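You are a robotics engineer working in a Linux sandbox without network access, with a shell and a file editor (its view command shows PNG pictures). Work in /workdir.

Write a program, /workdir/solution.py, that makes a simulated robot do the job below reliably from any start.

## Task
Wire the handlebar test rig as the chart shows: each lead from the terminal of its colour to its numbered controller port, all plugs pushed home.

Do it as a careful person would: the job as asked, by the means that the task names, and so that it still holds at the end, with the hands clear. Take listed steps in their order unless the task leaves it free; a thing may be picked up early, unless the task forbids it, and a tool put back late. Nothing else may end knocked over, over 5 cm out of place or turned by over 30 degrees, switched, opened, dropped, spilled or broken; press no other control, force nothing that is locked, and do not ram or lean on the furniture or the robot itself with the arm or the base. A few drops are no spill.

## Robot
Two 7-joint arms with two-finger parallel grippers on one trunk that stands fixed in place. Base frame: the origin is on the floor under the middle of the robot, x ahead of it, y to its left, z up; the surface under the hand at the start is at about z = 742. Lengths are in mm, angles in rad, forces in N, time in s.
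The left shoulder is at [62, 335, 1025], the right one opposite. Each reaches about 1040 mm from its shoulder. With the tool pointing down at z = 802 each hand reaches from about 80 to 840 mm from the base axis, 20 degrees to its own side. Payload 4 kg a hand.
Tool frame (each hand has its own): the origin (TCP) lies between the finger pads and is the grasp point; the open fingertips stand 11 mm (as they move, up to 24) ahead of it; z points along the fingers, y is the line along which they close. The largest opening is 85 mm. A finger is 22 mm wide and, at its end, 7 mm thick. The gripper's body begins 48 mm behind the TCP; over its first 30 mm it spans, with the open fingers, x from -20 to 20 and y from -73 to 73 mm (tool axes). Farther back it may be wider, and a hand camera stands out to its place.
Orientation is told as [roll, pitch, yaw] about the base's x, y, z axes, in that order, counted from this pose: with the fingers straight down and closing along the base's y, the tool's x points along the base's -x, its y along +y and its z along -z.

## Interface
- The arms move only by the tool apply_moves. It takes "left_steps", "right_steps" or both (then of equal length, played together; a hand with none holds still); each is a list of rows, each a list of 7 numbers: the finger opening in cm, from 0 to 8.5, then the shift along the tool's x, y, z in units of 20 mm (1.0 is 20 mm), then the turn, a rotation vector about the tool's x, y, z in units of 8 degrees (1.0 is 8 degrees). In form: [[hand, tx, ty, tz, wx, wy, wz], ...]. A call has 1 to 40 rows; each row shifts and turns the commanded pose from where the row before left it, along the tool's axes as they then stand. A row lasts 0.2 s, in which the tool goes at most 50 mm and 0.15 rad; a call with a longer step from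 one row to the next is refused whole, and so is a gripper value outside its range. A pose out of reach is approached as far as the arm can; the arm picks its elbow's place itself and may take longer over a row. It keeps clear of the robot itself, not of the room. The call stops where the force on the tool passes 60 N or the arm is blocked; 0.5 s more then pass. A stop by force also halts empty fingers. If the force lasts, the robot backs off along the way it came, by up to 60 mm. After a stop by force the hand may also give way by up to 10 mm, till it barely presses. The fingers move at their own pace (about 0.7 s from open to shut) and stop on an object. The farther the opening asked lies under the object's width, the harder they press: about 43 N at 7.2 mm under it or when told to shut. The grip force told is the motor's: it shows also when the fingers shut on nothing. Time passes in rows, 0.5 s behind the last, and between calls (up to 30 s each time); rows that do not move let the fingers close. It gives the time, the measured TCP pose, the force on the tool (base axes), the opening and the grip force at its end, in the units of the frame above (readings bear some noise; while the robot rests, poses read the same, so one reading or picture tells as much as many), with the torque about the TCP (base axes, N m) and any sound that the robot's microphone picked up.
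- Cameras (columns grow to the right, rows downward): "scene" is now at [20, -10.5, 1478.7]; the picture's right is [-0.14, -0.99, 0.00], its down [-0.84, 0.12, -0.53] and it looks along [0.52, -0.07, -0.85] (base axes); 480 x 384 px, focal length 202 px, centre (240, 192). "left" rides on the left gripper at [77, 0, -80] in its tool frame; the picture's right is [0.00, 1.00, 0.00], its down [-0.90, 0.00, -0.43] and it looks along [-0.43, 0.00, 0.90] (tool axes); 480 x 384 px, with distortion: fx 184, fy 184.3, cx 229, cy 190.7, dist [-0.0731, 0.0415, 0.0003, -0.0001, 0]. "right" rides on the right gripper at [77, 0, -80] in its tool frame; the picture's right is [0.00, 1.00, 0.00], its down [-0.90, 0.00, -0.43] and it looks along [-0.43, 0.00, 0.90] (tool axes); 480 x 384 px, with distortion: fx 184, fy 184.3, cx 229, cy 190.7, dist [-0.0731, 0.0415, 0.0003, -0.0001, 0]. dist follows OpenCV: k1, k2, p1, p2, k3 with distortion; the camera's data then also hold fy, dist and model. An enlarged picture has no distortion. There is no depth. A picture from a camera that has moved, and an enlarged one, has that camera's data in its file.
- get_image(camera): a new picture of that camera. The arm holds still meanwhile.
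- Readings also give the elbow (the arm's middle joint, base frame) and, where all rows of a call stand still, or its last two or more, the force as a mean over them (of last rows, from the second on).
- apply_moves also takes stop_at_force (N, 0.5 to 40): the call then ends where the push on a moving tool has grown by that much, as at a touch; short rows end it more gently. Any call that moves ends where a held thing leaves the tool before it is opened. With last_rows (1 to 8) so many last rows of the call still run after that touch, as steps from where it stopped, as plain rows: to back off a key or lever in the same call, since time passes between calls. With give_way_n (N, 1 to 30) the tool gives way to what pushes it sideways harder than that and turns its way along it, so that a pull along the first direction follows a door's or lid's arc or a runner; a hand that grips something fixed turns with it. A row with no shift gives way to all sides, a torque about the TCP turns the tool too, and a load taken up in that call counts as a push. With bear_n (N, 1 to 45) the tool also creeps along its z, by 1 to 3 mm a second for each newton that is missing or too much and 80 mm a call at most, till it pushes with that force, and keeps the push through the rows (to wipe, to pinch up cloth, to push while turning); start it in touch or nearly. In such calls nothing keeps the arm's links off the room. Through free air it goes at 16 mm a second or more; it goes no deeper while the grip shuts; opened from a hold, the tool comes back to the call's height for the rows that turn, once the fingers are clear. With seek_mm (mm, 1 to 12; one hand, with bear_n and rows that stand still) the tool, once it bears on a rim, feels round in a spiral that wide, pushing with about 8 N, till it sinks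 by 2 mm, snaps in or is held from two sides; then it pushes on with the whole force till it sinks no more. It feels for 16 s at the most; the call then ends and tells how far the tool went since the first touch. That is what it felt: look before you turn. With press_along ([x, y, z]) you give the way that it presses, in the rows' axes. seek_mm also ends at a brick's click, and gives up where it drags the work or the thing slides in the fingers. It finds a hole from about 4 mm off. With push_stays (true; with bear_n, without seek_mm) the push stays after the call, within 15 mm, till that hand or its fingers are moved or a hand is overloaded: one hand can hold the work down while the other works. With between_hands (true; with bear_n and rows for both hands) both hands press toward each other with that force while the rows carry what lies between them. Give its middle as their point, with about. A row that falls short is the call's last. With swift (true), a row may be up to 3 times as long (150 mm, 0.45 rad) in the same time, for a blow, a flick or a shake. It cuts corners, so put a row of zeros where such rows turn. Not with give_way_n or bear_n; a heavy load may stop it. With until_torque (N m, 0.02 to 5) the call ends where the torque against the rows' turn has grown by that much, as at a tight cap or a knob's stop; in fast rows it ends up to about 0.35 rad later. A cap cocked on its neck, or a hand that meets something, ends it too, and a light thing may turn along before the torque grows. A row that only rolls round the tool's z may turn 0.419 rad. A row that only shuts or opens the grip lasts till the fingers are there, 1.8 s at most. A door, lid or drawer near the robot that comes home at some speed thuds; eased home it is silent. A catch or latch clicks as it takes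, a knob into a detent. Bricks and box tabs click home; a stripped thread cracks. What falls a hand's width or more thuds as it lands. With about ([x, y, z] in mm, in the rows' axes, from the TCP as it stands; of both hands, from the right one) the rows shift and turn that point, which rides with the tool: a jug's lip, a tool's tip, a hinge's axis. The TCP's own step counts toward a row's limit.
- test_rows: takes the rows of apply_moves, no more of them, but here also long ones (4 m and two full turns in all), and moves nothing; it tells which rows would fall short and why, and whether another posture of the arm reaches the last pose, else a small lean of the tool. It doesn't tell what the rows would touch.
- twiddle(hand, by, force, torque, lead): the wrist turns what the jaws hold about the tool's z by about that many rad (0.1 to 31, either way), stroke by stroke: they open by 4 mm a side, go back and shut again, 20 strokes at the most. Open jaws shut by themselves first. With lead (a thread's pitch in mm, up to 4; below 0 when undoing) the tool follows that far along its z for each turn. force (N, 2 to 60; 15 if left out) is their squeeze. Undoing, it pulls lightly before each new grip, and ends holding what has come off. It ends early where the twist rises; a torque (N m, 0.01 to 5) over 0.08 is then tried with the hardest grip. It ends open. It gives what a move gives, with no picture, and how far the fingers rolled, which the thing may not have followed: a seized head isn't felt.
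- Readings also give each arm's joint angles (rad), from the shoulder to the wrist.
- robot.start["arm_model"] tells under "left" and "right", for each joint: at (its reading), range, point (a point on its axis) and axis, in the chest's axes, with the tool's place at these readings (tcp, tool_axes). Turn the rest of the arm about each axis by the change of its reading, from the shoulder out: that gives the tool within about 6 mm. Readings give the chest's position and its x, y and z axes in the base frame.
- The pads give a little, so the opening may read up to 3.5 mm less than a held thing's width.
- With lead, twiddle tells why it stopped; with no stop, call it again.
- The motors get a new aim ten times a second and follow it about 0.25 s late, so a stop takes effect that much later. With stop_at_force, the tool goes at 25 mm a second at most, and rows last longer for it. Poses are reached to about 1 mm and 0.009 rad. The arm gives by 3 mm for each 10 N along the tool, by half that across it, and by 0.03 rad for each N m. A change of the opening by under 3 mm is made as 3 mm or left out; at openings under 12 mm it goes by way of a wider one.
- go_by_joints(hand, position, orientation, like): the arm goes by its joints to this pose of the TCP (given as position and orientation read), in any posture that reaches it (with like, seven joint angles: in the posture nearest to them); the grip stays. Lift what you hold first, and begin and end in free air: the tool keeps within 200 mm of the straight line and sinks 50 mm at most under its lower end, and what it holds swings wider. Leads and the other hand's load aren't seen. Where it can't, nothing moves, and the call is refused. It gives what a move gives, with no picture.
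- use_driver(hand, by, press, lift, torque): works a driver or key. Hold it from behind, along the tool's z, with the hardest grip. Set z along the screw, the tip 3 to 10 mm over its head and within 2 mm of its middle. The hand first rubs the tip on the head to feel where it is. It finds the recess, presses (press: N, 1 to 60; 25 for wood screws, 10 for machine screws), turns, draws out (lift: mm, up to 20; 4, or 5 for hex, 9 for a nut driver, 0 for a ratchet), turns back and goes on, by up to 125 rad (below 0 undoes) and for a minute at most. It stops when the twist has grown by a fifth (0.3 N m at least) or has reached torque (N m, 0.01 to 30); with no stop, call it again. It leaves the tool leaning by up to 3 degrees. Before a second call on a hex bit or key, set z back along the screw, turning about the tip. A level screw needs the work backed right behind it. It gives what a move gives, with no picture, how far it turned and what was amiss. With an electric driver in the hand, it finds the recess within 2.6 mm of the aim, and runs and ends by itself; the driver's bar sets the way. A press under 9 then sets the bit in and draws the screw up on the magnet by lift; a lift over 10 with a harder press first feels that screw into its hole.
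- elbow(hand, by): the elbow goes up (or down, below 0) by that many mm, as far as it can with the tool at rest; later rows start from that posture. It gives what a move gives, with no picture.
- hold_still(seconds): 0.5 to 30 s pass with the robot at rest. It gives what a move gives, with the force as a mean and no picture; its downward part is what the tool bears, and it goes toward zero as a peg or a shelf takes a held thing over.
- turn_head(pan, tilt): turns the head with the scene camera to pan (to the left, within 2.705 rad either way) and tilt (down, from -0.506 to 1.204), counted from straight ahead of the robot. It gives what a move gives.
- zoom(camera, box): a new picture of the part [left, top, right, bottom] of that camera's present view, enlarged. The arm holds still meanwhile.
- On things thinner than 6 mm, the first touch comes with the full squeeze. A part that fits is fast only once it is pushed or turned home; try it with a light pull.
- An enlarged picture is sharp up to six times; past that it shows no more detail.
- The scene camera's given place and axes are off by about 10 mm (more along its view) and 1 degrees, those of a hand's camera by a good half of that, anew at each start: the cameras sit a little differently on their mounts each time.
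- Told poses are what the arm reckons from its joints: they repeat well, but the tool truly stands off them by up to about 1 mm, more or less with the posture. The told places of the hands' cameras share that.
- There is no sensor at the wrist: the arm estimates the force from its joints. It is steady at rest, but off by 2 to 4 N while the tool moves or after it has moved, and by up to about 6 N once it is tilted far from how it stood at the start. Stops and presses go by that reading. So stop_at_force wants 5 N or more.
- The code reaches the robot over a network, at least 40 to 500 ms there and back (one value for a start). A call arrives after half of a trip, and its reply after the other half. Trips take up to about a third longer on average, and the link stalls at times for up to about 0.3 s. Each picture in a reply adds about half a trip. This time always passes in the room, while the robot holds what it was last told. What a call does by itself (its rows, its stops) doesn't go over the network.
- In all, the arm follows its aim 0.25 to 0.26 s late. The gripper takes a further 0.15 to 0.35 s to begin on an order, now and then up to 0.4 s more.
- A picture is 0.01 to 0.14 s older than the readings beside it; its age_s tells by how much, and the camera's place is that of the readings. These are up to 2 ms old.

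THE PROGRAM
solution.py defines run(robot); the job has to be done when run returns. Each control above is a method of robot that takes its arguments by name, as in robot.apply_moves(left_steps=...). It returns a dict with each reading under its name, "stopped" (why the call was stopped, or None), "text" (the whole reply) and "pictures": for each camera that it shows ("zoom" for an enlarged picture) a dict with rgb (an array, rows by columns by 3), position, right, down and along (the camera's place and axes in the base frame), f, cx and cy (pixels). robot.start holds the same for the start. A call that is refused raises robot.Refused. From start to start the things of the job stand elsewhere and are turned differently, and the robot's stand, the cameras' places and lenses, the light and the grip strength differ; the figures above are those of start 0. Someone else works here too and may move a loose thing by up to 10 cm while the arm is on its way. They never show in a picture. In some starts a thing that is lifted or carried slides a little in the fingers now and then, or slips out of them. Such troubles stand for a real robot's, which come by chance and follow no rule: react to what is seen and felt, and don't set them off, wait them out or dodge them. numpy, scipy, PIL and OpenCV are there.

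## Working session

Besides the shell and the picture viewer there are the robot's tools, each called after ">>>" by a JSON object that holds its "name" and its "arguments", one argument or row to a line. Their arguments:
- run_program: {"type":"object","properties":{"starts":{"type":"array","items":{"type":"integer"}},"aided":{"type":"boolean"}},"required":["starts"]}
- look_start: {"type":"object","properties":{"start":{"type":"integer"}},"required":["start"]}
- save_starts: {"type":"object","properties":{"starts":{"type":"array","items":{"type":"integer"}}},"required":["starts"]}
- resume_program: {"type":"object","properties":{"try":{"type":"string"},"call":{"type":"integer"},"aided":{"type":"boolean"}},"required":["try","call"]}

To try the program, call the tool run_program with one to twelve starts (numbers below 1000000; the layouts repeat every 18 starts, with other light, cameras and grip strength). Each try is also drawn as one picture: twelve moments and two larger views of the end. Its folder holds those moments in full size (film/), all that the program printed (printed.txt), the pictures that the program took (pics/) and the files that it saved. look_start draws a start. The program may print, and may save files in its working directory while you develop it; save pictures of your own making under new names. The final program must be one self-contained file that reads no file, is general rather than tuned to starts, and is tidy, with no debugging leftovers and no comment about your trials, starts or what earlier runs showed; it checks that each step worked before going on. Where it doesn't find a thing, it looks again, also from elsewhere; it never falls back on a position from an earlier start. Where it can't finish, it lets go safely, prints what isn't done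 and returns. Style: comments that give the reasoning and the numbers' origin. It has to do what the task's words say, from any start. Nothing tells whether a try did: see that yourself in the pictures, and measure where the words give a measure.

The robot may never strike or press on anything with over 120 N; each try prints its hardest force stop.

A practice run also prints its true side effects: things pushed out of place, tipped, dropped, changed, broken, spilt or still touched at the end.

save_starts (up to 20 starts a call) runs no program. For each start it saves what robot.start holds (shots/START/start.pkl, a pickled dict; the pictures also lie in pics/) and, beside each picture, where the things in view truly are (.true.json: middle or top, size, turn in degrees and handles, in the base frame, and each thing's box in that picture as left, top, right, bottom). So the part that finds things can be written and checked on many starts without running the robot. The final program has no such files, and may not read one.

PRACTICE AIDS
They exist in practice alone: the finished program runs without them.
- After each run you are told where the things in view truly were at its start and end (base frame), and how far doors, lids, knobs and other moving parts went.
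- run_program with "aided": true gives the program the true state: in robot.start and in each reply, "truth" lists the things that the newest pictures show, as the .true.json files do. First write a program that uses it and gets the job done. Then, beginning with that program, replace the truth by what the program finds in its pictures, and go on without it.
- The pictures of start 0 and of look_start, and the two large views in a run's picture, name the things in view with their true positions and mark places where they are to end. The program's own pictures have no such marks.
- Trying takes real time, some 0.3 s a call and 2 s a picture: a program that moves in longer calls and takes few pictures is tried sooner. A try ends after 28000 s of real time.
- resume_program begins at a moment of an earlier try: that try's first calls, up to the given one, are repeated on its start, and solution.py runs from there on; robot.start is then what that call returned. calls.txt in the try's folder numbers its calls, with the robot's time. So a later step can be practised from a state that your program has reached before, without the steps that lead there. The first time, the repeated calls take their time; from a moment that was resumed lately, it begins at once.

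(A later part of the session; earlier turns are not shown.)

>>> {"name": "run_program", "arguments": {
  "starts": [152,158,43,155,159,160,161,162,163,164,165,166],
  "aided": true
}}

```text
start 152: the program ran to its end; ended at 689 s after 348 calls; force stops 0; side effects: none; picture: runs/038_start152/film.png
truly, at the start (base frame, mm): white rig lead middle [454.0, -6.0, 745.0]; white lead plug middle [587.0, -5.0, 748.0], turned -105.0 degrees; white lead plug middle [568.0, -75.0, 748.0], turned -105.0 degrees; red rig lead middle [456.0, -299.0, 745.0]; red lead plug middle [572.0, -234.0, 748.0], turned -76.0 degrees; red lead plug middle [589.0, -304.0, 748.0], turned -76.0 degrees; green rig lead middle [337.0, 153.0, 744.0]; green lead plug middle [426.0, 252.0, 748.0], turned -58.0 degrees; green lead plug middle [465.0, 191.0, 748.0], turned -58.0 degrees; blue rig lead middle [460.0, 160.0, 745.0]; blue lead plug middle [587.0, 181.0, 748.0], turned -94.0 degrees; blue lead plug middle [582.0, 109.0, 748.0], turned -94.0 degrees; yellow rig lead middle [450.0, -154.0, 745.0]; yellow lead plug middle [578.0, -117.0, 748.0], turned -89.0 degrees; yellow lead plug middle [578.0, -189.0, 748.0], turned -89.0 degrees; scrap tray middle [552.0, -469.0, 756.0], turned -90.0 degrees
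truly, at the end (base frame, mm): white rig lead middle [534.0, 109.0, 763.0]; white lead plug middle [622.0, 279.0, 784.0], turned -88.0 degrees; white lead plug middle [623.0, -61.0, 784.0], turned -91.0 degrees; red rig lead middle [506.0, 104.0, 773.0]; red lead plug middle [623.0, 7.0, 784.0], turned -90.0 degrees; red lead plug middle [623.0, 189.0, 784.0], turned 90.0 degrees; green rig lead middle [503.0, -1.0, 763.0]; green lead plug middle [623.0, -95.0, 784.0], turned -91.0 degrees; blue rig lead middle [503.0, -116.0, 762.0]; blue lead plug middle [623.0, -27.0, 784.0], turned -89.0 degrees; blue lead plug middle [623.0, -220.0, 784.0], turned -92.0 degrees; yellow rig lead middle [502.0, -220.0, 761.0]; yellow lead plug middle [623.0, -129.0, 784.0], turned -89.0 degrees; yellow lead plug middle [623.0, -311.0, 784.0], turned -90.0 degrees; folded blue t-shirt middle [406.0, 514.0, 769.0], turned -89.0 degrees; red knurled nut middle [532.0, -629.0, 859.0], turned -90.0 degrees
The white lead runs from its terminal to port 3; both plugs are home.
The red lead runs from its terminal to port 1; both plugs are home.
The green lead runs from its terminal to port 4; both plugs are home.
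The blue lead runs from its terminal to port 2; both plugs are home.
The yellow lead runs from its terminal to port 5; both plugs are home.

start 158: the program ran to its end; ended at 911 s after 394 calls; force stops 0; side effects: none; picture: runs/038_start158/film.png
truly, at the start (base frame, mm): white rig lead middle [516.0, -32.0, 745.0]; white lead plug middle [647.0, -4.0, 748.0], turned -94.0 degrees; white lead plug middle [642.0, -76.0, 748.0], turned -94.0 degrees; red rig lead middle [434.0, -273.0, 745.0]; red lead plug middle [567.0, -283.0, 748.0], turned -110.0 degrees; red lead plug middle [543.0, -351.0, 748.0], turned -110.0 degrees; green rig lead middle [442.0, 145.0, 745.0]; green lead plug middle [550.0, 224.0, 748.0], turned -69.0 degrees; green lead plug middle [575.0, 156.0, 748.0], turned -70.0 degrees; blue rig lead middle [410.0, 11.0, 745.0]; blue lead plug middle [543.0, 16.0, 748.0], turned -103.0 degrees; blue lead plug middle [527.0, -54.0, 748.0], turned -104.0 degrees; yellow rig lead middle [441.0, -142.0, 745.0]; yellow lead plug middle [574.0, -131.0, 748.0], turned -101.0 degrees; yellow lead plug middle [561.0, -202.0, 748.0], turned -101.0 degrees; folded blue t-shirt middle [456.0, 464.0, 769.0], turned -89.0 degrees
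truly, at the end (base frame, mm): white rig lead middle [582.0, 60.0, 766.0]; white lead plug middle [673.0, 229.0, 784.0], turned -88.0 degrees; white lead plug middle [673.0, -110.0, 784.0], turned -91.0 degrees; red rig lead middle [556.0, 54.0, 773.0]; red lead plug middle [673.0, -43.0, 784.0], turned -90.0 degrees; green rig lead middle [554.0, -47.0, 760.0]; green lead plug middle [673.0, 49.0, 784.0], turned -90.0 degrees; green lead plug middle [673.0, -145.0, 784.0], turned -91.0 degrees; blue rig lead middle [553.0, -173.0, 763.0]; blue lead plug middle [673.0, -77.0, 784.0], turned -90.0 degrees; blue lead plug middle [673.0, -271.0, 784.0], turned -90.0 degrees; yellow rig lead middle [552.0, -273.0, 762.0]; yellow lead plug middle [673.0, -179.0, 784.0], turned -89.0 degrees; yellow lead plug middle [673.0, -361.0, 784.0], turned -90.0 degrees; folded blue t-shirt middle [456.0, 464.0, 769.0], turned -89.0 degrees; folded blue t-shirt middle [473.0, 469.0, 749.0], turned -91.0 degrees
Setback with the white lead: the plug is not where it seemed to be.
The white lead runs from its terminal to port 3; both plugs are home.
The red lead runs from its terminal to port 1; both plugs are home.
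The green lead runs from its terminal to port 4; both plugs are home.
The blue lead runs from its terminal to port 2; both plugs are home.
The yellow lead runs from its terminal to port 5; both plugs are home.

start 43: the program ran to its end; ended at 781 s after 408 calls; force stops 0; side effects: none; picture: runs/038_start43/film.png
truly, at the start (base frame, mm): white rig lead middle [409.0, -9.0, 745.0]; white lead plug middle [542.0, -17.0, 748.0], turned -109.0 degrees; white lead plug middle [519.0, -85.0, 748.0], turned -109.0 degrees; red rig lead middle [445.0, -287.0, 745.0]; red lead plug middle [564.0, -228.0, 748.0], turned -79.0 degrees; red lead plug middle [578.0, -299.0, 748.0], turned -79.0 degrees; green rig lead middle [352.0, 214.0, 744.0]; green lead plug middle [478.0, 257.0, 748.0], turned -87.0 degrees; green lead plug middle [483.0, 185.0, 748.0], turned -87.0 degrees; blue rig lead middle [410.0, 121.0, 745.0]; blue lead plug middle [541.0, 143.0, 748.0], turned -96.0 degrees; blue lead plug middle [533.0, 71.0, 748.0], turned -96.0 degrees; yellow rig lead middle [444.0, -150.0, 745.0]; yellow lead plug middle [574.0, -121.0, 748.0], turned -93.0 degrees; yellow lead plug middle [570.0, -193.0, 748.0], turned -93.0 degrees
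truly, at the end (base frame, mm): white rig lead middle [533.0, 109.0, 763.0]; white lead plug middle [623.0, 278.0, 784.0], turned -88.0 degrees; white lead plug middle [623.0, -61.0, 784.0], turned -91.0 degrees; red rig lead middle [506.0, 104.0, 772.0]; red lead plug middle [623.0, 7.0, 784.0], turned -90.0 degrees; red lead plug middle [623.0, 189.0, 784.0], turned 90.0 degrees; green rig lead middle [503.0, -1.0, 763.0]; green lead plug middle [623.0, -95.0, 784.0], turned -90.0 degrees; blue rig lead middle [506.0, -116.0, 770.0]; blue lead plug middle [623.0, -221.0, 784.0], turned -91.0 degrees; blue lead plug middle [623.0, -27.0, 784.0], turned 91.0 degrees; yellow rig lead middle [502.0, -220.0, 763.0]; yellow lead plug middle [623.0, -129.0, 784.0], turned -90.0 degrees; yellow lead plug middle [623.0, -311.0, 784.0], turned -90.0 degrees; folded blue t-shirt middle [407.0, 514.0, 769.0], turned -89.0 degrees; red knurled nut middle [532.0, -629.0, 859.0], turned -90.0 degrees
Setback with the white lead: the plug is not cleanly in the fingers.
Setback with the white lead: the plug is not cleanly in the fingers.
Setback with the white lead: the plug is not cleanly in the fingers.
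The white lead runs from its terminal to port 3; both plugs are home.
The red lead runs from its terminal to port 1; both plugs are home.
The green lead runs from its terminal to port 4; both plugs are home.
The blue lead runs from its terminal to port 2; both plugs are home.
The yellow lead runs from its terminal to port 5; both plugs are home.

start 155: the program ran to its end; ended at 1097 s after 567 calls; force stops 0; side effects: none; picture: runs/038_start155/film.png
truly, at the start (base frame, mm): white rig lead middle [413.0, 30.0, 745.0]; white lead plug middle [540.0, -11.0, 748.0], turned -124.0 degrees; white lead plug middle [500.0, -71.0, 748.0], turned -124.0 degrees; red rig lead middle [404.0, -310.0, 745.0]; red lead plug middle [531.0, -270.0, 748.0], turned -88.0 degrees; red lead plug middle [533.0, -342.0, 748.0], turned -88.0 degrees; green rig lead middle [409.0, 155.0, 745.0]; green lead plug middle [539.0, 183.0, 748.0], turned -93.0 degrees; green lead plug middle [535.0, 111.0, 748.0], turned -93.0 degrees; blue rig lead middle [333.0, 63.0, 743.0]; blue lead plug middle [465.0, 71.0, 748.0], turned -102.0 degrees; blue lead plug middle [453.0, 6.0, 748.0], turned -98.0 degrees; yellow rig lead middle [399.0, -186.0, 745.0]; yellow lead plug middle [522.0, -133.0, 748.0], turned -82.0 degrees; yellow lead plug middle [531.0, -205.0, 748.0], turned -82.0 degrees; scrap tray middle [552.0, -469.0, 756.0], turned -90.0 degrees
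truly, at the end (base frame, mm): white rig lead middle [533.0, 108.0, 767.0]; white lead plug middle [622.0, 279.0, 784.0], turned -89.0 degrees; white lead plug middle [623.0, -61.0, 785.0], turned -90.0 degrees; red rig lead middle [502.0, 97.0, 761.0]; red lead plug middle [623.0, 7.0, 784.0], turned -90.0 degrees; green rig lead middle [504.0, 6.0, 760.0]; green lead plug middle [623.0, 99.0, 784.0], turned -90.0 degrees; green lead plug middle [623.0, -94.0, 784.0], turned -91.0 degrees; blue rig lead middle [505.0, -134.0, 764.0]; blue lead plug middle [622.0, -27.0, 785.0], turned -89.0 degrees; blue lead plug middle [623.0, -221.0, 784.0], turned -90.0 degrees; yellow rig lead middle [502.0, -220.0, 762.0]; yellow lead plug middle [623.0, -129.0, 784.0], turned -90.0 degrees; yellow lead plug middle [623.0, -311.0, 784.0], turned -91.0 degrees; folded blue t-shirt middle [406.0, 514.0, 769.0], turned -89.0 degrees; red knurled nut middle [532.0, -629.0, 859.0], turned -90.0 degrees
Setback with the green lead: the plug sits badly in the fingers.
Setback with the white lead: the fingers came down on something.
Setback with the white lead: the fingers came down on something.
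Setback with the white lead: the fingers came down on something.
Setback with the white lead: the plug sits badly in the fingers.
Setback with the blue lead: the fingers came down on something.
Setback with the blue lead: the plug sits badly in the fingers.
The white lead runs from its terminal to port 3; both plugs are home.
The red lead runs from its terminal to port 1; both plugs are home.
The green lead runs from its terminal to port 4; both plugs are home.
The blue lead runs from its terminal to port 2; both plugs are home.
The yellow lead runs from its terminal to port 5; both plugs are home.

start 159: the program ran to its end; ended at 714 s after 354 calls; force stops 0; side effects: none; picture: runs/038_start159/film.png
truly, at the start (base frame, mm): white rig lead middle [427.0, -51.0, 745.0]; white lead plug middle [551.0, -2.0, 748.0], turned -84.0 degrees; white lead plug middle [558.0, -74.0, 748.0], turned -84.0 degrees; red rig lead middle [391.0, -320.0, 746.0]; red lead plug middle [500.0, -244.0, 748.0], turned -72.0 degrees; red lead plug middle [524.0, -312.0, 748.0], turned -70.0 degrees; green rig lead middle [361.0, 90.0, 745.0]; green lead plug middle [455.0, 185.0, 748.0], turned -60.0 degrees; green lead plug middle [490.0, 120.0, 748.0], turned -61.0 degrees; blue rig lead middle [441.0, 89.0, 745.0]; blue lead plug middle [562.0, 146.0, 748.0], turned -82.0 degrees; blue lead plug middle [573.0, 75.0, 748.0], turned -81.0 degrees; yellow rig lead middle [443.0, -240.0, 745.0]; yellow lead plug middle [559.0, -155.0, 748.0], turned -69.0 degrees; yellow lead plug middle [565.0, -231.0, 748.0], turned -63.0 degrees; scrap tray middle [552.0, -469.0, 756.0], turned -90.0 degrees
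truly, at the end (base frame, mm): white rig lead middle [534.0, 109.0, 762.0]; white lead plug middle [623.0, 279.0, 784.0], turned -89.0 degrees; white lead plug middle [623.0, -61.0, 784.0], turned -90.0 degrees; red rig lead middle [506.0, 104.0, 772.0]; red lead plug middle [623.0, 7.0, 784.0], turned -90.0 degrees; green rig lead middle [505.0, 8.0, 769.0]; green lead plug middle [623.0, -95.0, 784.0], turned -90.0 degrees; green lead plug middle [623.0, 99.0, 784.0], turned 90.0 degrees; blue rig lead middle [503.0, -127.0, 763.0]; blue lead plug middle [623.0, -27.0, 784.0], turned -90.0 degrees; blue lead plug middle [623.0, -221.0, 784.0], turned -90.0 degrees; yellow rig lead middle [502.0, -228.0, 762.0]; yellow lead plug middle [623.0, -129.0, 784.0], turned -89.0 degrees; yellow lead plug middle [623.0, -311.0, 784.0], turned -90.0 degrees; folded blue t-shirt middle [406.0, 514.0, 769.0], turned -89.0 degrees; red knurled nut middle [532.0, -629.0, 859.0], turned -90.0 degrees
The white lead runs from its terminal to port 3; both plugs are home.
The red lead runs from its terminal to port 1; both plugs are home.
The green lead runs from its terminal to port 4; both plugs are home.
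The blue lead runs from its terminal to port 2; both plugs are home.
The yellow lead runs from its terminal to port 5; both plugs are home.

start 160: the program ran to its end; ended at 762 s after 376 calls; force stops 0; side effects: none; picture: runs/038_start160/film.png
truly, at the start (base frame, mm): white rig lead middle [442.0, 33.0, 745.0]; white lead plug middle [575.0, 41.0, 748.0], turned -102.0 degrees; white lead plug middle [560.0, -30.0, 748.0], turned -102.0 degrees; red rig lead middle [445.0, -198.0, 745.0]; red lead plug middle [578.0, -200.0, 748.0], turned -107.0 degrees; red lead plug middle [557.0, -269.0, 748.0], turned -107.0 degrees; green rig lead middle [427.0, 261.0, 745.0]; green lead plug middle [543.0, 322.0, 748.0], turned -77.0 degrees; green lead plug middle [561.0, 253.0, 748.0], turned -85.0 degrees; blue rig lead middle [381.0, 193.0, 746.0]; blue lead plug middle [507.0, 167.0, 748.0], turned -115.0 degrees; blue lead plug middle [480.0, 97.0, 748.0], turned -121.0 degrees; yellow rig lead middle [408.0, -101.0, 745.0]; yellow lead plug middle [536.0, -63.0, 748.0], turned -89.0 degrees; yellow lead plug middle [537.0, -135.0, 748.0], turned -89.0 degrees; scrap tray middle [552.0, -419.0, 756.0], turned -90.0 degrees
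truly, at the end (base frame, mm): white rig lead middle [534.0, 159.0, 762.0]; white lead plug middle [623.0, 329.0, 784.0], turned -89.0 degrees; white lead plug middle [623.0, -10.0, 784.0], turned -91.0 degrees; red rig lead middle [506.0, 154.0, 772.0]; red lead plug middle [623.0, 57.0, 784.0], turned -90.0 degrees; green rig lead middle [504.0, 55.0, 765.0]; green lead plug middle [622.0, -45.0, 784.0], turned -90.0 degrees; green lead plug middle [623.0, 149.0, 784.0], turned 92.0 degrees; blue rig lead middle [503.0, -76.0, 762.0]; blue lead plug middle [623.0, 23.0, 784.0], turned -90.0 degrees; blue lead plug middle [623.0, -171.0, 784.0], turned -91.0 degrees; yellow rig lead middle [502.0, -170.0, 762.0]; yellow lead plug middle [623.0, -79.0, 784.0], turned -89.0 degrees; yellow lead plug middle [623.0, -261.0, 784.0], turned -90.0 degrees; red knurled nut middle [532.0, -579.0, 859.0], turned -90.0 degrees; brass axle sleeve middle [532.0, -579.0, 844.0], turned -90.0 degrees
The white lead runs from its terminal to port 3; both plugs are home.
The red lead runs from its terminal to port 1; both plugs are home.
The green lead runs from its terminal to port 4; both plugs are home.
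The blue lead runs from its terminal to port 2; both plugs are home.
The yellow lead runs from its terminal to port 5; both plugs are home.

start 161: the program ran to its end; ended at 712 s after 370 calls; force stops 0; side effects: none; picture: runs/038_start161/film.png
truly, at the start (base frame, mm): white rig lead middle [437.0, 101.0, 745.0]; white lead plug middle [570.0, 92.0, 748.0], turned -109.0 degrees; white lead plug middle [546.0, 24.0, 748.0], turned -109.0 degrees; red rig lead middle [404.0, -261.0, 745.0]; red lead plug middle [535.0, -236.0, 748.0], turned -95.0 degrees; red lead plug middle [528.0, -308.0, 748.0], turned -95.0 degrees; green rig lead middle [388.0, 216.0, 745.0]; green lead plug middle [469.0, 321.0, 748.0], turned -54.0 degrees; green lead plug middle [515.0, 264.0, 748.0], turned -55.0 degrees; blue rig lead middle [364.0, 163.0, 746.0]; blue lead plug middle [493.0, 200.0, 748.0], turned -87.0 degrees; blue lead plug middle [492.0, 131.0, 748.0], turned -90.0 degrees; yellow rig lead middle [389.0, -27.0, 745.0]; yellow lead plug middle [521.0, -41.0, 748.0], turned -112.0 degrees; yellow lead plug middle [495.0, -108.0, 748.0], turned -112.0 degrees; scrap tray middle [552.0, -419.0, 756.0], turned -90.0 degrees
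truly, at the end (base frame, mm): white rig lead middle [534.0, 159.0, 762.0]; white lead plug middle [623.0, 329.0, 784.0], turned -89.0 degrees; white lead plug middle [623.0, -11.0, 784.0], turned -90.0 degrees; red rig lead middle [502.0, 143.0, 762.0]; red lead plug middle [623.0, 57.0, 784.0], turned -90.0 degrees; green rig lead middle [503.0, 48.0, 765.0]; green lead plug middle [623.0, -45.0, 784.0], turned 90.0 degrees; blue rig lead middle [503.0, -76.0, 763.0]; blue lead plug middle [623.0, 23.0, 784.0], turned -90.0 degrees; blue lead plug middle [623.0, -171.0, 784.0], turned -90.0 degrees; yellow rig lead middle [502.0, -172.0, 762.0]; yellow lead plug middle [623.0, -79.0, 784.0], turned -90.0 degrees; yellow lead plug middle [623.0, -261.0, 784.0], turned -90.0 degrees; red knurled nut middle [532.0, -579.0, 859.0], turned -90.0 degrees; brass axle sleeve middle [532.0, -579.0, 844.0], turned -90.0 degrees; black retaining plate middle [524.0, -579.0, 828.0], turned -90.0 degrees
Setback with the blue lead: the fingers did not close on the plug.
The white lead runs from its terminal to port 3; both plugs are home.
The red lead runs from its terminal to port 1; both plugs are home.
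The green lead runs from its terminal to port 4; both plugs are home.
The blue lead runs from its terminal to port 2; both plugs are home.
The yellow lead runs from its terminal to port 5; both plugs are home.

start 162: the program ran to its end; ended at 803 s after 366 calls; force stops 0; side effects: none; picture: runs/038_start162/film.png
truly, at the start (base frame, mm): white rig lead middle [424.0, -204.0, 745.0]; white lead plug middle [573.0, -186.0, 748.0], turned -100.0 degrees; white lead plug middle [526.0, -260.0, 748.0], turned -88.0 degrees; red rig lead middle [433.0, -333.0, 746.0]; red lead plug middle [566.0, -341.0, 748.0], turned -109.0 degrees; red lead plug middle [542.0, -409.0, 748.0], turned -111.0 degrees; green rig lead middle [339.0, 58.0, 744.0]; green lead plug middle [467.0, 93.0, 748.0], turned -91.0 degrees; green lead plug middle [467.0, 21.0, 748.0], turned -91.0 degrees; blue rig lead middle [435.0, 28.0, 745.0]; blue lead plug middle [562.0, 69.0, 748.0], turned -88.0 degrees; blue lead plug middle [565.0, -3.0, 748.0], turned -88.0 degrees; yellow rig lead middle [444.0, -253.0, 746.0]; yellow lead plug middle [576.0, -220.0, 748.0], turned -89.0 degrees; yellow lead plug middle [569.0, -290.0, 748.0], turned -93.0 degrees; scrap tray middle [552.0, -569.0, 756.0], turned -90.0 degrees
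truly, at the end (base frame, mm): white rig lead middle [540.0, 10.0, 762.0]; white lead plug middle [623.0, -160.0, 784.0], turned -91.0 degrees; white lead plug middle [623.0, 179.0, 784.0], turned 90.0 degrees; red rig lead middle [506.0, 4.0, 771.0]; red lead plug middle [623.0, -93.0, 784.0], turned -90.0 degrees; red lead plug middle [623.0, 89.0, 784.0], turned 89.0 degrees; green rig lead middle [504.0, -92.0, 769.0]; green lead plug middle [623.0, -195.0, 784.0], turned -90.0 degrees; green lead plug middle [623.0, -1.0, 784.0], turned 90.0 degrees; blue rig lead middle [503.0, -225.0, 762.0]; blue lead plug middle [623.0, -127.0, 784.0], turned -90.0 degrees; blue lead plug middle [623.0, -321.0, 784.0], turned -90.0 degrees; yellow rig lead middle [502.0, -318.0, 761.0]; yellow lead plug middle [623.0, -229.0, 784.0], turned -90.0 degrees; yellow lead plug middle [623.0, -411.0, 784.0], turned -90.0 degrees; folded blue t-shirt middle [406.0, 414.0, 769.0], turned -89.0 degrees
The white lead runs from its terminal to port 3; both plugs are home.
The red lead runs from its terminal to port 1; both plugs are home.
The green lead runs from its terminal to port 4; both plugs are home.
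The blue lead runs from its terminal to port 2; both plugs are home.
The yellow lead runs from its terminal to port 5; both plugs are home.

start 163: the program ran to its end; ended at 959 s after 399 calls; force stops 0; side effects: none; picture: runs/038_start163/film.png
truly, at the start (base frame, mm): white rig lead middle [507.0, 41.0, 745.0]; white lead plug middle [631.0, 90.0, 748.0], turned -84.0 degrees; white lead plug middle [639.0, 18.0, 748.0], turned -84.0 degrees; red rig lead middle [398.0, -178.0, 745.0]; red lead plug middle [531.0, -168.0, 748.0], turned -104.0 degrees; red lead plug middle [517.0, -239.0, 748.0], turned -104.0 degrees; green rig lead middle [400.0, 169.0, 744.0]; green lead plug middle [520.0, 226.0, 748.0], turned -81.0 degrees; green lead plug middle [532.0, 155.0, 748.0], turned -80.0 degrees; blue rig lead middle [471.0, 184.0, 746.0]; blue lead plug middle [588.0, 234.0, 748.0], turned -78.0 degrees; blue lead plug middle [602.0, 163.0, 748.0], turned -78.0 degrees; yellow rig lead middle [484.0, -193.0, 745.0]; yellow lead plug middle [591.0, -113.0, 748.0], turned -69.0 degrees; yellow lead plug middle [617.0, -180.0, 748.0], turned -69.0 degrees; scrap tray middle [602.0, -419.0, 756.0], turned -90.0 degrees
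truly, at the end (base frame, mm): white rig lead middle [585.0, 159.0, 761.0]; white lead plug middle [673.0, 329.0, 784.0], turned -89.0 degrees; white lead plug middle [673.0, -11.0, 784.0], turned -91.0 degrees; red rig lead middle [552.0, 145.0, 763.0]; red lead plug middle [673.0, 57.0, 784.0], turned -90.0 degrees; green rig lead middle [553.0, 56.0, 763.0]; green lead plug middle [673.0, -45.0, 784.0], turned -90.0 degrees; blue rig lead middle [559.0, -95.0, 767.0]; blue lead plug middle [673.0, -171.0, 784.0], turned 90.0 degrees; blue lead plug middle [673.0, 23.0, 784.0], turned -89.0 degrees; yellow rig lead middle [553.0, -174.0, 760.0]; yellow lead plug middle [673.0, -79.0, 784.0], turned -90.0 degrees; yellow lead plug middle [673.0, -261.0, 784.0], turned -90.0 degrees; red knurled nut middle [582.0, -579.0, 859.0], turned -90.0 degrees; stripped gear middle [551.0, -579.0, 812.0], turned -90.0 degrees; folded blue t-shirt middle [456.0, 564.0, 769.0], turned -89.0 degrees
Setback with the green lead: the hand was stopped on its way.
The white lead runs from its terminal to port 3; both plugs are home.
The red lead runs from its terminal to port 1; both plugs are home.
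The green lead runs from its terminal to port 4; both plugs are home.
The blue lead runs from its terminal to port 2; both plugs are home.
The yellow lead runs from its terminal to port 5; both plugs are home.

start 164: the program ran to its end; ended at 858 s after 357 calls; force stops 0; side effects: none; picture: runs/038_start164/film.png
truly, at the start (base frame, mm): white rig lead middle [439.0, -96.0, 745.0]; white lead plug middle [537.0, -6.0, 748.0], turned -63.0 degrees; white lead plug middle [570.0, -70.0, 748.0], turned -63.0 degrees; red rig lead middle [438.0, -278.0, 745.0]; red lead plug middle [570.0, -263.0, 748.0], turned -95.0 degrees; red lead plug middle [559.0, -333.0, 748.0], turned -100.0 degrees; green rig lead middle [440.0, 224.0, 745.0]; green lead plug middle [569.0, 259.0, 748.0], turned -91.0 degrees; green lead plug middle [568.0, 187.0, 748.0], turned -91.0 degrees; blue rig lead middle [343.0, 72.0, 744.0]; blue lead plug middle [469.0, 118.0, 748.0], turned -86.0 degrees; blue lead plug middle [474.0, 46.0, 748.0], turned -86.0 degrees; yellow rig lead middle [440.0, -201.0, 745.0]; yellow lead plug middle [548.0, -122.0, 748.0], turned -69.0 degrees; yellow lead plug middle [572.0, -188.0, 748.0], turned -74.0 degrees; scrap tray middle [552.0, -469.0, 756.0], turned -90.0 degrees
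truly, at the end (base frame, mm): white rig lead middle [534.0, 108.0, 762.0]; white lead plug middle [623.0, 279.0, 784.0], turned -89.0 degrees; white lead plug middle [623.0, -61.0, 784.0], turned -91.0 degrees; red rig lead middle [502.0, 96.0, 762.0]; red lead plug middle [623.0, 189.0, 784.0], turned -90.0 degrees; red lead plug middle [623.0, 7.0, 784.0], turned -90.0 degrees; green rig lead middle [505.0, 1.0, 761.0]; green lead plug middle [623.0, -95.0, 784.0], turned 90.0 degrees; green lead plug middle [623.0, 99.0, 784.0], turned -90.0 degrees; blue rig lead middle [503.0, -126.0, 762.0]; blue lead plug middle [623.0, -27.0, 784.0], turned -90.0 degrees; blue lead plug middle [623.0, -221.0, 784.0], turned -90.0 degrees; yellow rig lead middle [502.0, -221.0, 763.0]; yellow lead plug middle [623.0, -129.0, 784.0], turned -89.0 degrees; yellow lead plug middle [623.0, -311.0, 784.0], turned -90.0 degrees; folded blue t-shirt middle [406.0, 514.0, 769.0], turned -89.0 degrees
The white lead runs from its terminal to port 3; both plugs are home.
The red lead runs from its terminal to port 1; both plugs are home.
The green lead runs from its terminal to port 4; both plugs are home.
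The blue lead runs from its terminal to port 2; both plugs are home.
The yellow lead runs from its terminal to port 5; both plugs are home.

start 165: the program ran to its end; ended at 817 s after 378 calls; force stops 0; side effects: none; picture: runs/038_start165/film.png
truly, at the start (base frame, mm): white rig lead middle [444.0, -191.0, 746.0]; white lead plug middle [550.0, -109.0, 748.0], turned -68.0 degrees; white lead plug middle [576.0, -175.0, 748.0], turned -71.0 degrees; red rig lead middle [383.0, -352.0, 745.0]; red lead plug middle [517.0, -339.0, 748.0], turned -100.0 degrees; red lead plug middle [503.0, -410.0, 748.0], turned -102.0 degrees; green rig lead middle [388.0, 163.0, 745.0]; green lead plug middle [516.0, 201.0, 748.0], turned -89.0 degrees; green lead plug middle [517.0, 129.0, 748.0], turned -89.0 degrees; blue rig lead middle [462.0, -50.0, 745.0]; blue lead plug middle [559.0, 41.0, 748.0], turned -62.0 degrees; blue lead plug middle [592.0, -23.0, 748.0], turned -62.0 degrees; yellow rig lead middle [416.0, -275.0, 745.0]; yellow lead plug middle [534.0, -243.0, 748.0], turned -89.0 degrees; yellow lead plug middle [555.0, -306.0, 748.0], turned -89.0 degrees; scrap tray middle [552.0, -569.0, 756.0], turned -90.0 degrees
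truly, at the end (base frame, mm): white rig lead middle [534.0, 9.0, 761.0]; white lead plug middle [623.0, 179.0, 784.0], turned -89.0 degrees; white lead plug middle [623.0, -160.0, 783.0], turned -91.0 degrees; red rig lead middle [506.0, 4.0, 771.0]; red lead plug middle [623.0, -93.0, 784.0], turned -90.0 degrees; red lead plug middle [623.0, 89.0, 784.0], turned 90.0 degrees; green rig lead middle [505.0, -92.0, 769.0]; green lead plug middle [623.0, -195.0, 784.0], turned -90.0 degrees; green lead plug middle [623.0, -1.0, 784.0], turned 90.0 degrees; blue rig lead middle [503.0, -224.0, 762.0]; blue lead plug middle [623.0, -127.0, 784.0], turned -90.0 degrees; blue lead plug middle [623.0, -321.0, 784.0], turned -90.0 degrees; yellow rig lead middle [502.0, -325.0, 761.0]; yellow lead plug middle [623.0, -229.0, 784.0], turned -90.0 degrees; yellow lead plug middle [623.0, -411.0, 784.0], turned -91.0 degrees; folded blue t-shirt middle [406.0, 414.0, 769.0], turned -89.0 degrees
The white lead runs from its terminal to port 3; both plugs are home.
The red lead runs from its terminal to port 1; both plugs are home.
The green lead runs from its terminal to port 4; both plugs are home.
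The blue lead runs from its terminal to port 2; both plugs are home.
The yellow lead runs from its terminal to port 5; both plugs are home.

start 166: the program ran to its end; ended at 687 s after 342 calls; force stops 0; side effects: none; picture: runs/038_start166/film.png
truly, at the start (base frame, mm): white rig lead middle [454.0, 53.0, 745.0]; white lead plug middle [581.0, 13.0, 748.0], turned -122.0 degrees; white lead plug middle [543.0, -48.0, 748.0], turned -122.0 degrees; red rig lead middle [456.0, -330.0, 745.0]; red lead plug middle [574.0, -268.0, 748.0], turned -78.0 degrees; red lead plug middle [589.0, -338.0, 748.0], turned -78.0 degrees; green rig lead middle [344.0, 288.0, 744.0]; green lead plug middle [476.0, 272.0, 748.0], turned -113.0 degrees; green lead plug middle [449.0, 206.0, 748.0], turned -113.0 degrees; blue rig lead middle [366.0, 143.0, 745.0]; blue lead plug middle [499.0, 129.0, 748.0], turned -112.0 degrees; blue lead plug middle [472.0, 62.0, 748.0], turned -112.0 degrees; yellow rig lead middle [434.0, -89.0, 745.0]; yellow lead plug middle [566.0, -106.0, 748.0], turned -113.0 degrees; yellow lead plug middle [538.0, -172.0, 748.0], turned -113.0 degrees; scrap tray middle [552.0, -469.0, 756.0], turned -90.0 degrees
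truly, at the end (base frame, mm): white rig lead middle [534.0, 109.0, 762.0]; white lead plug middle [623.0, 279.0, 784.0], turned -89.0 degrees; white lead plug middle [623.0, -61.0, 784.0], turned -90.0 degrees; red rig lead middle [506.0, 105.0, 770.0]; red lead plug middle [623.0, 7.0, 784.0], turned -90.0 degrees; green rig lead middle [503.0, -1.0, 763.0]; green lead plug middle [623.0, -95.0, 784.0], turned -90.0 degrees; blue rig lead middle [503.0, -129.0, 763.0]; blue lead plug middle [623.0, -27.0, 784.0], turned -90.0 degrees; blue lead plug middle [623.0, -221.0, 784.0], turned -90.0 degrees; yellow rig lead middle [502.0, -221.0, 762.0]; yellow lead plug middle [623.0, -129.0, 784.0], turned -90.0 degrees; yellow lead plug middle [623.0, -311.0, 784.0], turned -90.0 degrees; folded blue t-shirt middle [406.0, 514.0, 769.0], turned -89.0 degrees; red knurled nut middle [532.0, -629.0, 859.0], turned -90.0 degrees; brass axle sleeve middle [532.0, -629.0, 844.0], turned -90.0 degrees
The white lead runs from its terminal to port 3; both plugs are home.
The red lead runs from its terminal to port 1; both plugs are home.
The green lead runs from its terminal to port 4; both plugs are home.
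The blue lead runs from its terminal to port 2; both plugs are home.
The yellow lead runs from its terminal to port 5; both plugs are home.
```

```bash
cd /workdir; python3 dev/lg2.py runs/038_start{155,43,158,161,163}; grep -c "seek" runs/038_*/log.txt | tr '\n' ' '; grep -h "lever" runs/038_*/log.txt | awk '{print $3}' | wc -l; grep -h "SHORT\|STOP\|HEARD\|refused" runs/038_*/log.txt | cut -c1-150 | sed 's/^\[[0-9]*\] //' | sort | uniq -c
```

```text
# runs/038_start155
38 yellow yellow R 0 from[-104 -144] 6 ; 63 yellow 5 R 0 from[-114 -71] 16 ; 88 green 4 R 0 from[-101 173] -2 ; !! 101 green the plug sits badly in the fingers
113 green 4 R 0 from[-110 -51] -13 ; 138 green green L 0 from[-94 244] 46 ; 167 white white L 0 from[-95 51] -32 ; 201 white 3 R 0 from[-201 51] -44 ; brush [10 6] 0 ; high 13 ; !! 211 white the fingers came down on something
217 white 3 R 0 from[-194 54] -66 ; brush [4 5] 0 ; high 8 ; !! 227 white the fingers came down on something
233 tow white L 0 [-243 200] [-31 115 0] ; 247 white 3 L 0 from[-236 168] -78 ; brush [3 12] 1 ; high 14 ; !! 257 white the fingers came down on something
264 white 3 L 0 from[-244 148] -87 ; brush [0 -5] 1 ; !! 282 white the plug sits badly in the fingers
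298 search blue [-154 10] 104 2 ; 298 blue blue R 0 from[-165 18] -29 ; brush [-7 -13] 0 ; back out ; 338 blue 2 L 0 from[-161 132] 112 ; brush [-19 8] 1 ; high 17 ; !! 348 blue the fingers came down on something
354 blue 2 L 0 from[-158 121] 102 ; brush [6 -14] 1 ; back out ; !! 373 blue the plug sits badly in the fingers
385 tow blue R 0 [-140 38] [-35 35 0] ; 398 blue 2 L 0 from[-93 98] 19 ; 427 red 1 R 0 from[-103 -281] 0 ; 460 red red L 0 from[-203 312] 88 ; 485 tow white L 3 [-214 237] [20 77 0] ; 498 white 3 R 0 from[-116 92] -62 ; brush [3 12] 0 ; back out
# runs/038_start43
38 yellow yellow R 0 from[-66 -131] -2 ; 64 yellow 5 R 0 from[-62 -60] 6 ; 90 white white L 0 from[-93 44] -18 ; 116 white 3 R 0 from[-117 -24] -72 ; !! 124 white the plug is not cleanly in the fingers
130 white 3 R 0 from[-116 -22] -76 ; !! 138 white the plug is not cleanly in the fingers
144 tow white R 0 [-123 10] [-80 0 0] ; 157 white 3 R 0 from[-192 -20] -91 ; !! 165 white the plug is not cleanly in the fingers
171 white 3 R 0 from[-191 -19] -93 ; 197 blue blue R 0 from[-95 204] -6 ; 231 blue 2 L 0 from[-191 157] 76 ; 257 green 4 R 0 from[-154 246] 3 ; back out ; 283 green green L 0 from[-158 319] 73 ; 313 red 1 R 0 from[-72 -166] 10 ; brush [1 -5] 0 ; back out ; 353 red red L 0 from[-220 317] 89
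# runs/038_start158
10 SHORT pproached as far as the arm can: row 4 (row 4: joint 4 at its end (1  ; 38 yellow yellow R 0 from[-125 -90] -9 ; 63 yellow 5 R 0 from[-110 -18] 38 ; 89 green 4 R 0 ; 90 SHORT oached as far as the arm can: row 14 (row 14: joint 4 at its end (1 i from[-110 267] 23 ; 114 green green L 0 from[-136 334] 77 ; 147 white white L 0 from[-39 107] -2 ; 181 white 3 R 0 ; !! 185 white the plug is not where it seemed to be
196 search white [-149 13] 89 0 ; 196 tow white L 3 [-171 186] [-25 43 0] ; 209 white 3 R 0 from[-162 20] -127 ; brush [3 4] -0 ; back out ; 241 blue blue R 0 from[-125 83] -5 ; brush [-9 -5] -0 ; back out ; 281 blue 2 R 0 from[-199 143] 78 ; 307 red 1 R 0 from[-119 -173] -21 ; 340 red red L 0 from[-216 341] 87
# runs/038_start161
38 yellow yellow R 0 from[-141 -96] -21 ; 63 yellow 5 R 0 from[-111 -30] 25 ; 88 white white L 0 from[-67 102] -18 ; 113 white 3 L 0 from[-90 34] -50 ; 139 blue blue R 0 from[-143 147] -19 ; brush [-18 -6] -0 ; !! 151 blue the fingers did not close on the plug
157 blue blue R 0 from[-150 145] -17 ; brush [-7 -3] -0 ; back out ; 197 blue 2 L 0 from[-226 53] 85 ; 223 green 4 L 0 from[-183 336] 78 ; 258 green green L 0 from[-146 310] 97 ; 284 red 1 R 0 from[-109 -297] -5 ; 317 red red L 0 from[-226 280] 93
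# runs/038_start163
37 yellow yellow R 0 from[-69 -169] 21 ; 63 yellow 5 R 0 from[-94 -102] 21 ; 88 white white L 0 from[-54 101] 8 ; 114 white 3 L 20 ; 115 SHORT roached as far as the arm can: row 12 (row 12: joint 7 at its end (1  from[-45 29] -43 ; 141 green 4 R 0 ; 142 SHORT pproached as far as the arm can: row 14 (row 14: joint 4 at its end ( from[-164 238] 12 ; brush [-5 -16] 0 ; back out ; !stop@155 [-176 234 -12] [-1 0 1] ; !! 156 green the hand was stopped on its way
159 SHORT approached as far as the arm can: row 4 (row 4: joint 4 at its end (1 ; 162 tow green L 0 [-228 225] [-31 115 0] ; 175 blue 2 L 0 from[-92 173] -26 ; 206 SHORT approached as far as the arm can: row 4 (row 4: joint 4 at its end (1 ; 209 blue blue R 0 from[-230 -207] -89 ; brush [0 0] 0 ; back out ; 241 green green L 0 from[-202 312] -16 ; 275 green 4 R 0 from[-230 -69] -72 ; 300 red 1 R 20 from[-170 -246] -6 ; 334 red red L 0 from[-224 258] 86
runs/038_start152/log.txt:0 runs/038_start155/log.txt:0 runs/038_start158/log.txt:0 runs/038_start159/log.txt:0 runs/038_start160/log.txt:1 runs/038_start161/log.txt:0 runs/038_start162/log.txt:0 runs/038_start163/log.txt:0 runs/038_start164/log.txt:0 runs/038_start165/log.txt:0 runs/038_start166/log.txt:0 runs/038_start43/log.txt:0 55
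      1 SHORT  approached as far as the arm can: row 2 (row 2: joint 4 at its end (1 is at the shoulder); short by 0.0 mm and 0.0 rad)
      1 SHORT ached as far as the arm can: row 4 (row 4: joint 4, 6 at its end (1 is at the shoulder); short by 20.0 mm and 0.017 rad)
      1 SHORT approached as far as the arm can: row 1 (row 1: joint 4 at its end (1 is at the shoulder); short by 12.0 mm and 0.0 rad)
      1 SHORT approached as far as the arm can: row 2 (row 2: joint 4 at its end (1 is at the shoulder); short by 2.0 mm and 0.07 rad)
      1 SHORT approached as far as the arm can: row 2 (row 2: joint 4 at its end (1 is at the shoulder); short by 25.0 mm and 0.0 rad)
      1 SHORT approached as far as the arm can: row 4 (row 4: joint 4 at its end (1 is at the shoulder); short by 24.0 mm and 0.0 rad)
      1 SHORT approached as far as the arm can: row 4 (row 4: joint 4 at its end (1 is at the shoulder); short by 25.0 mm and 0.0 rad)
      1 SHORT approached as far as the arm can: row 4 (row 4: joint 4 at its end (1 is at the shoulder); short by 38.0 mm and 0.0 rad)
      1 SHORT oached as far as the arm can: row 14 (row 14: joint 4 at its end (1 is at the shoulder); short by 25.0 mm and 0.017 rad)
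      1 SHORT oached as far as the arm can: row 14 (row 14: joint 4 at its end (1 is at the shoulder); short by 48.0 mm and 0.052 rad)
      1 SHORT pproached as far as the arm can: row 14 (row 14: joint 4 at its end (1 is at the shoulder); short by 7.0 mm and 0.0 rad)
      1 SHORT pproached as far as the arm can: row 3 (row 3: joint 4 at its end (1 is at the shoulder); short by 4.0 mm and 0.105 rad)
      1 SHORT pproached as far as the arm can: row 4 (row 4: joint 4 at its end (1 is at the shoulder); short by 4.0 mm and 0.105 rad)
      1 SHORT roached as far as the arm can: row 12 (row 12: joint 7 at its end (1 is at the shoulder); short by 8.0 mm and 0.017 rad)
      1 STOP stopped in row 2 (left hand): it sank and bears again, or is held from two sides; the commanded pose is now the measured one
      1 go_by_joints refused
```

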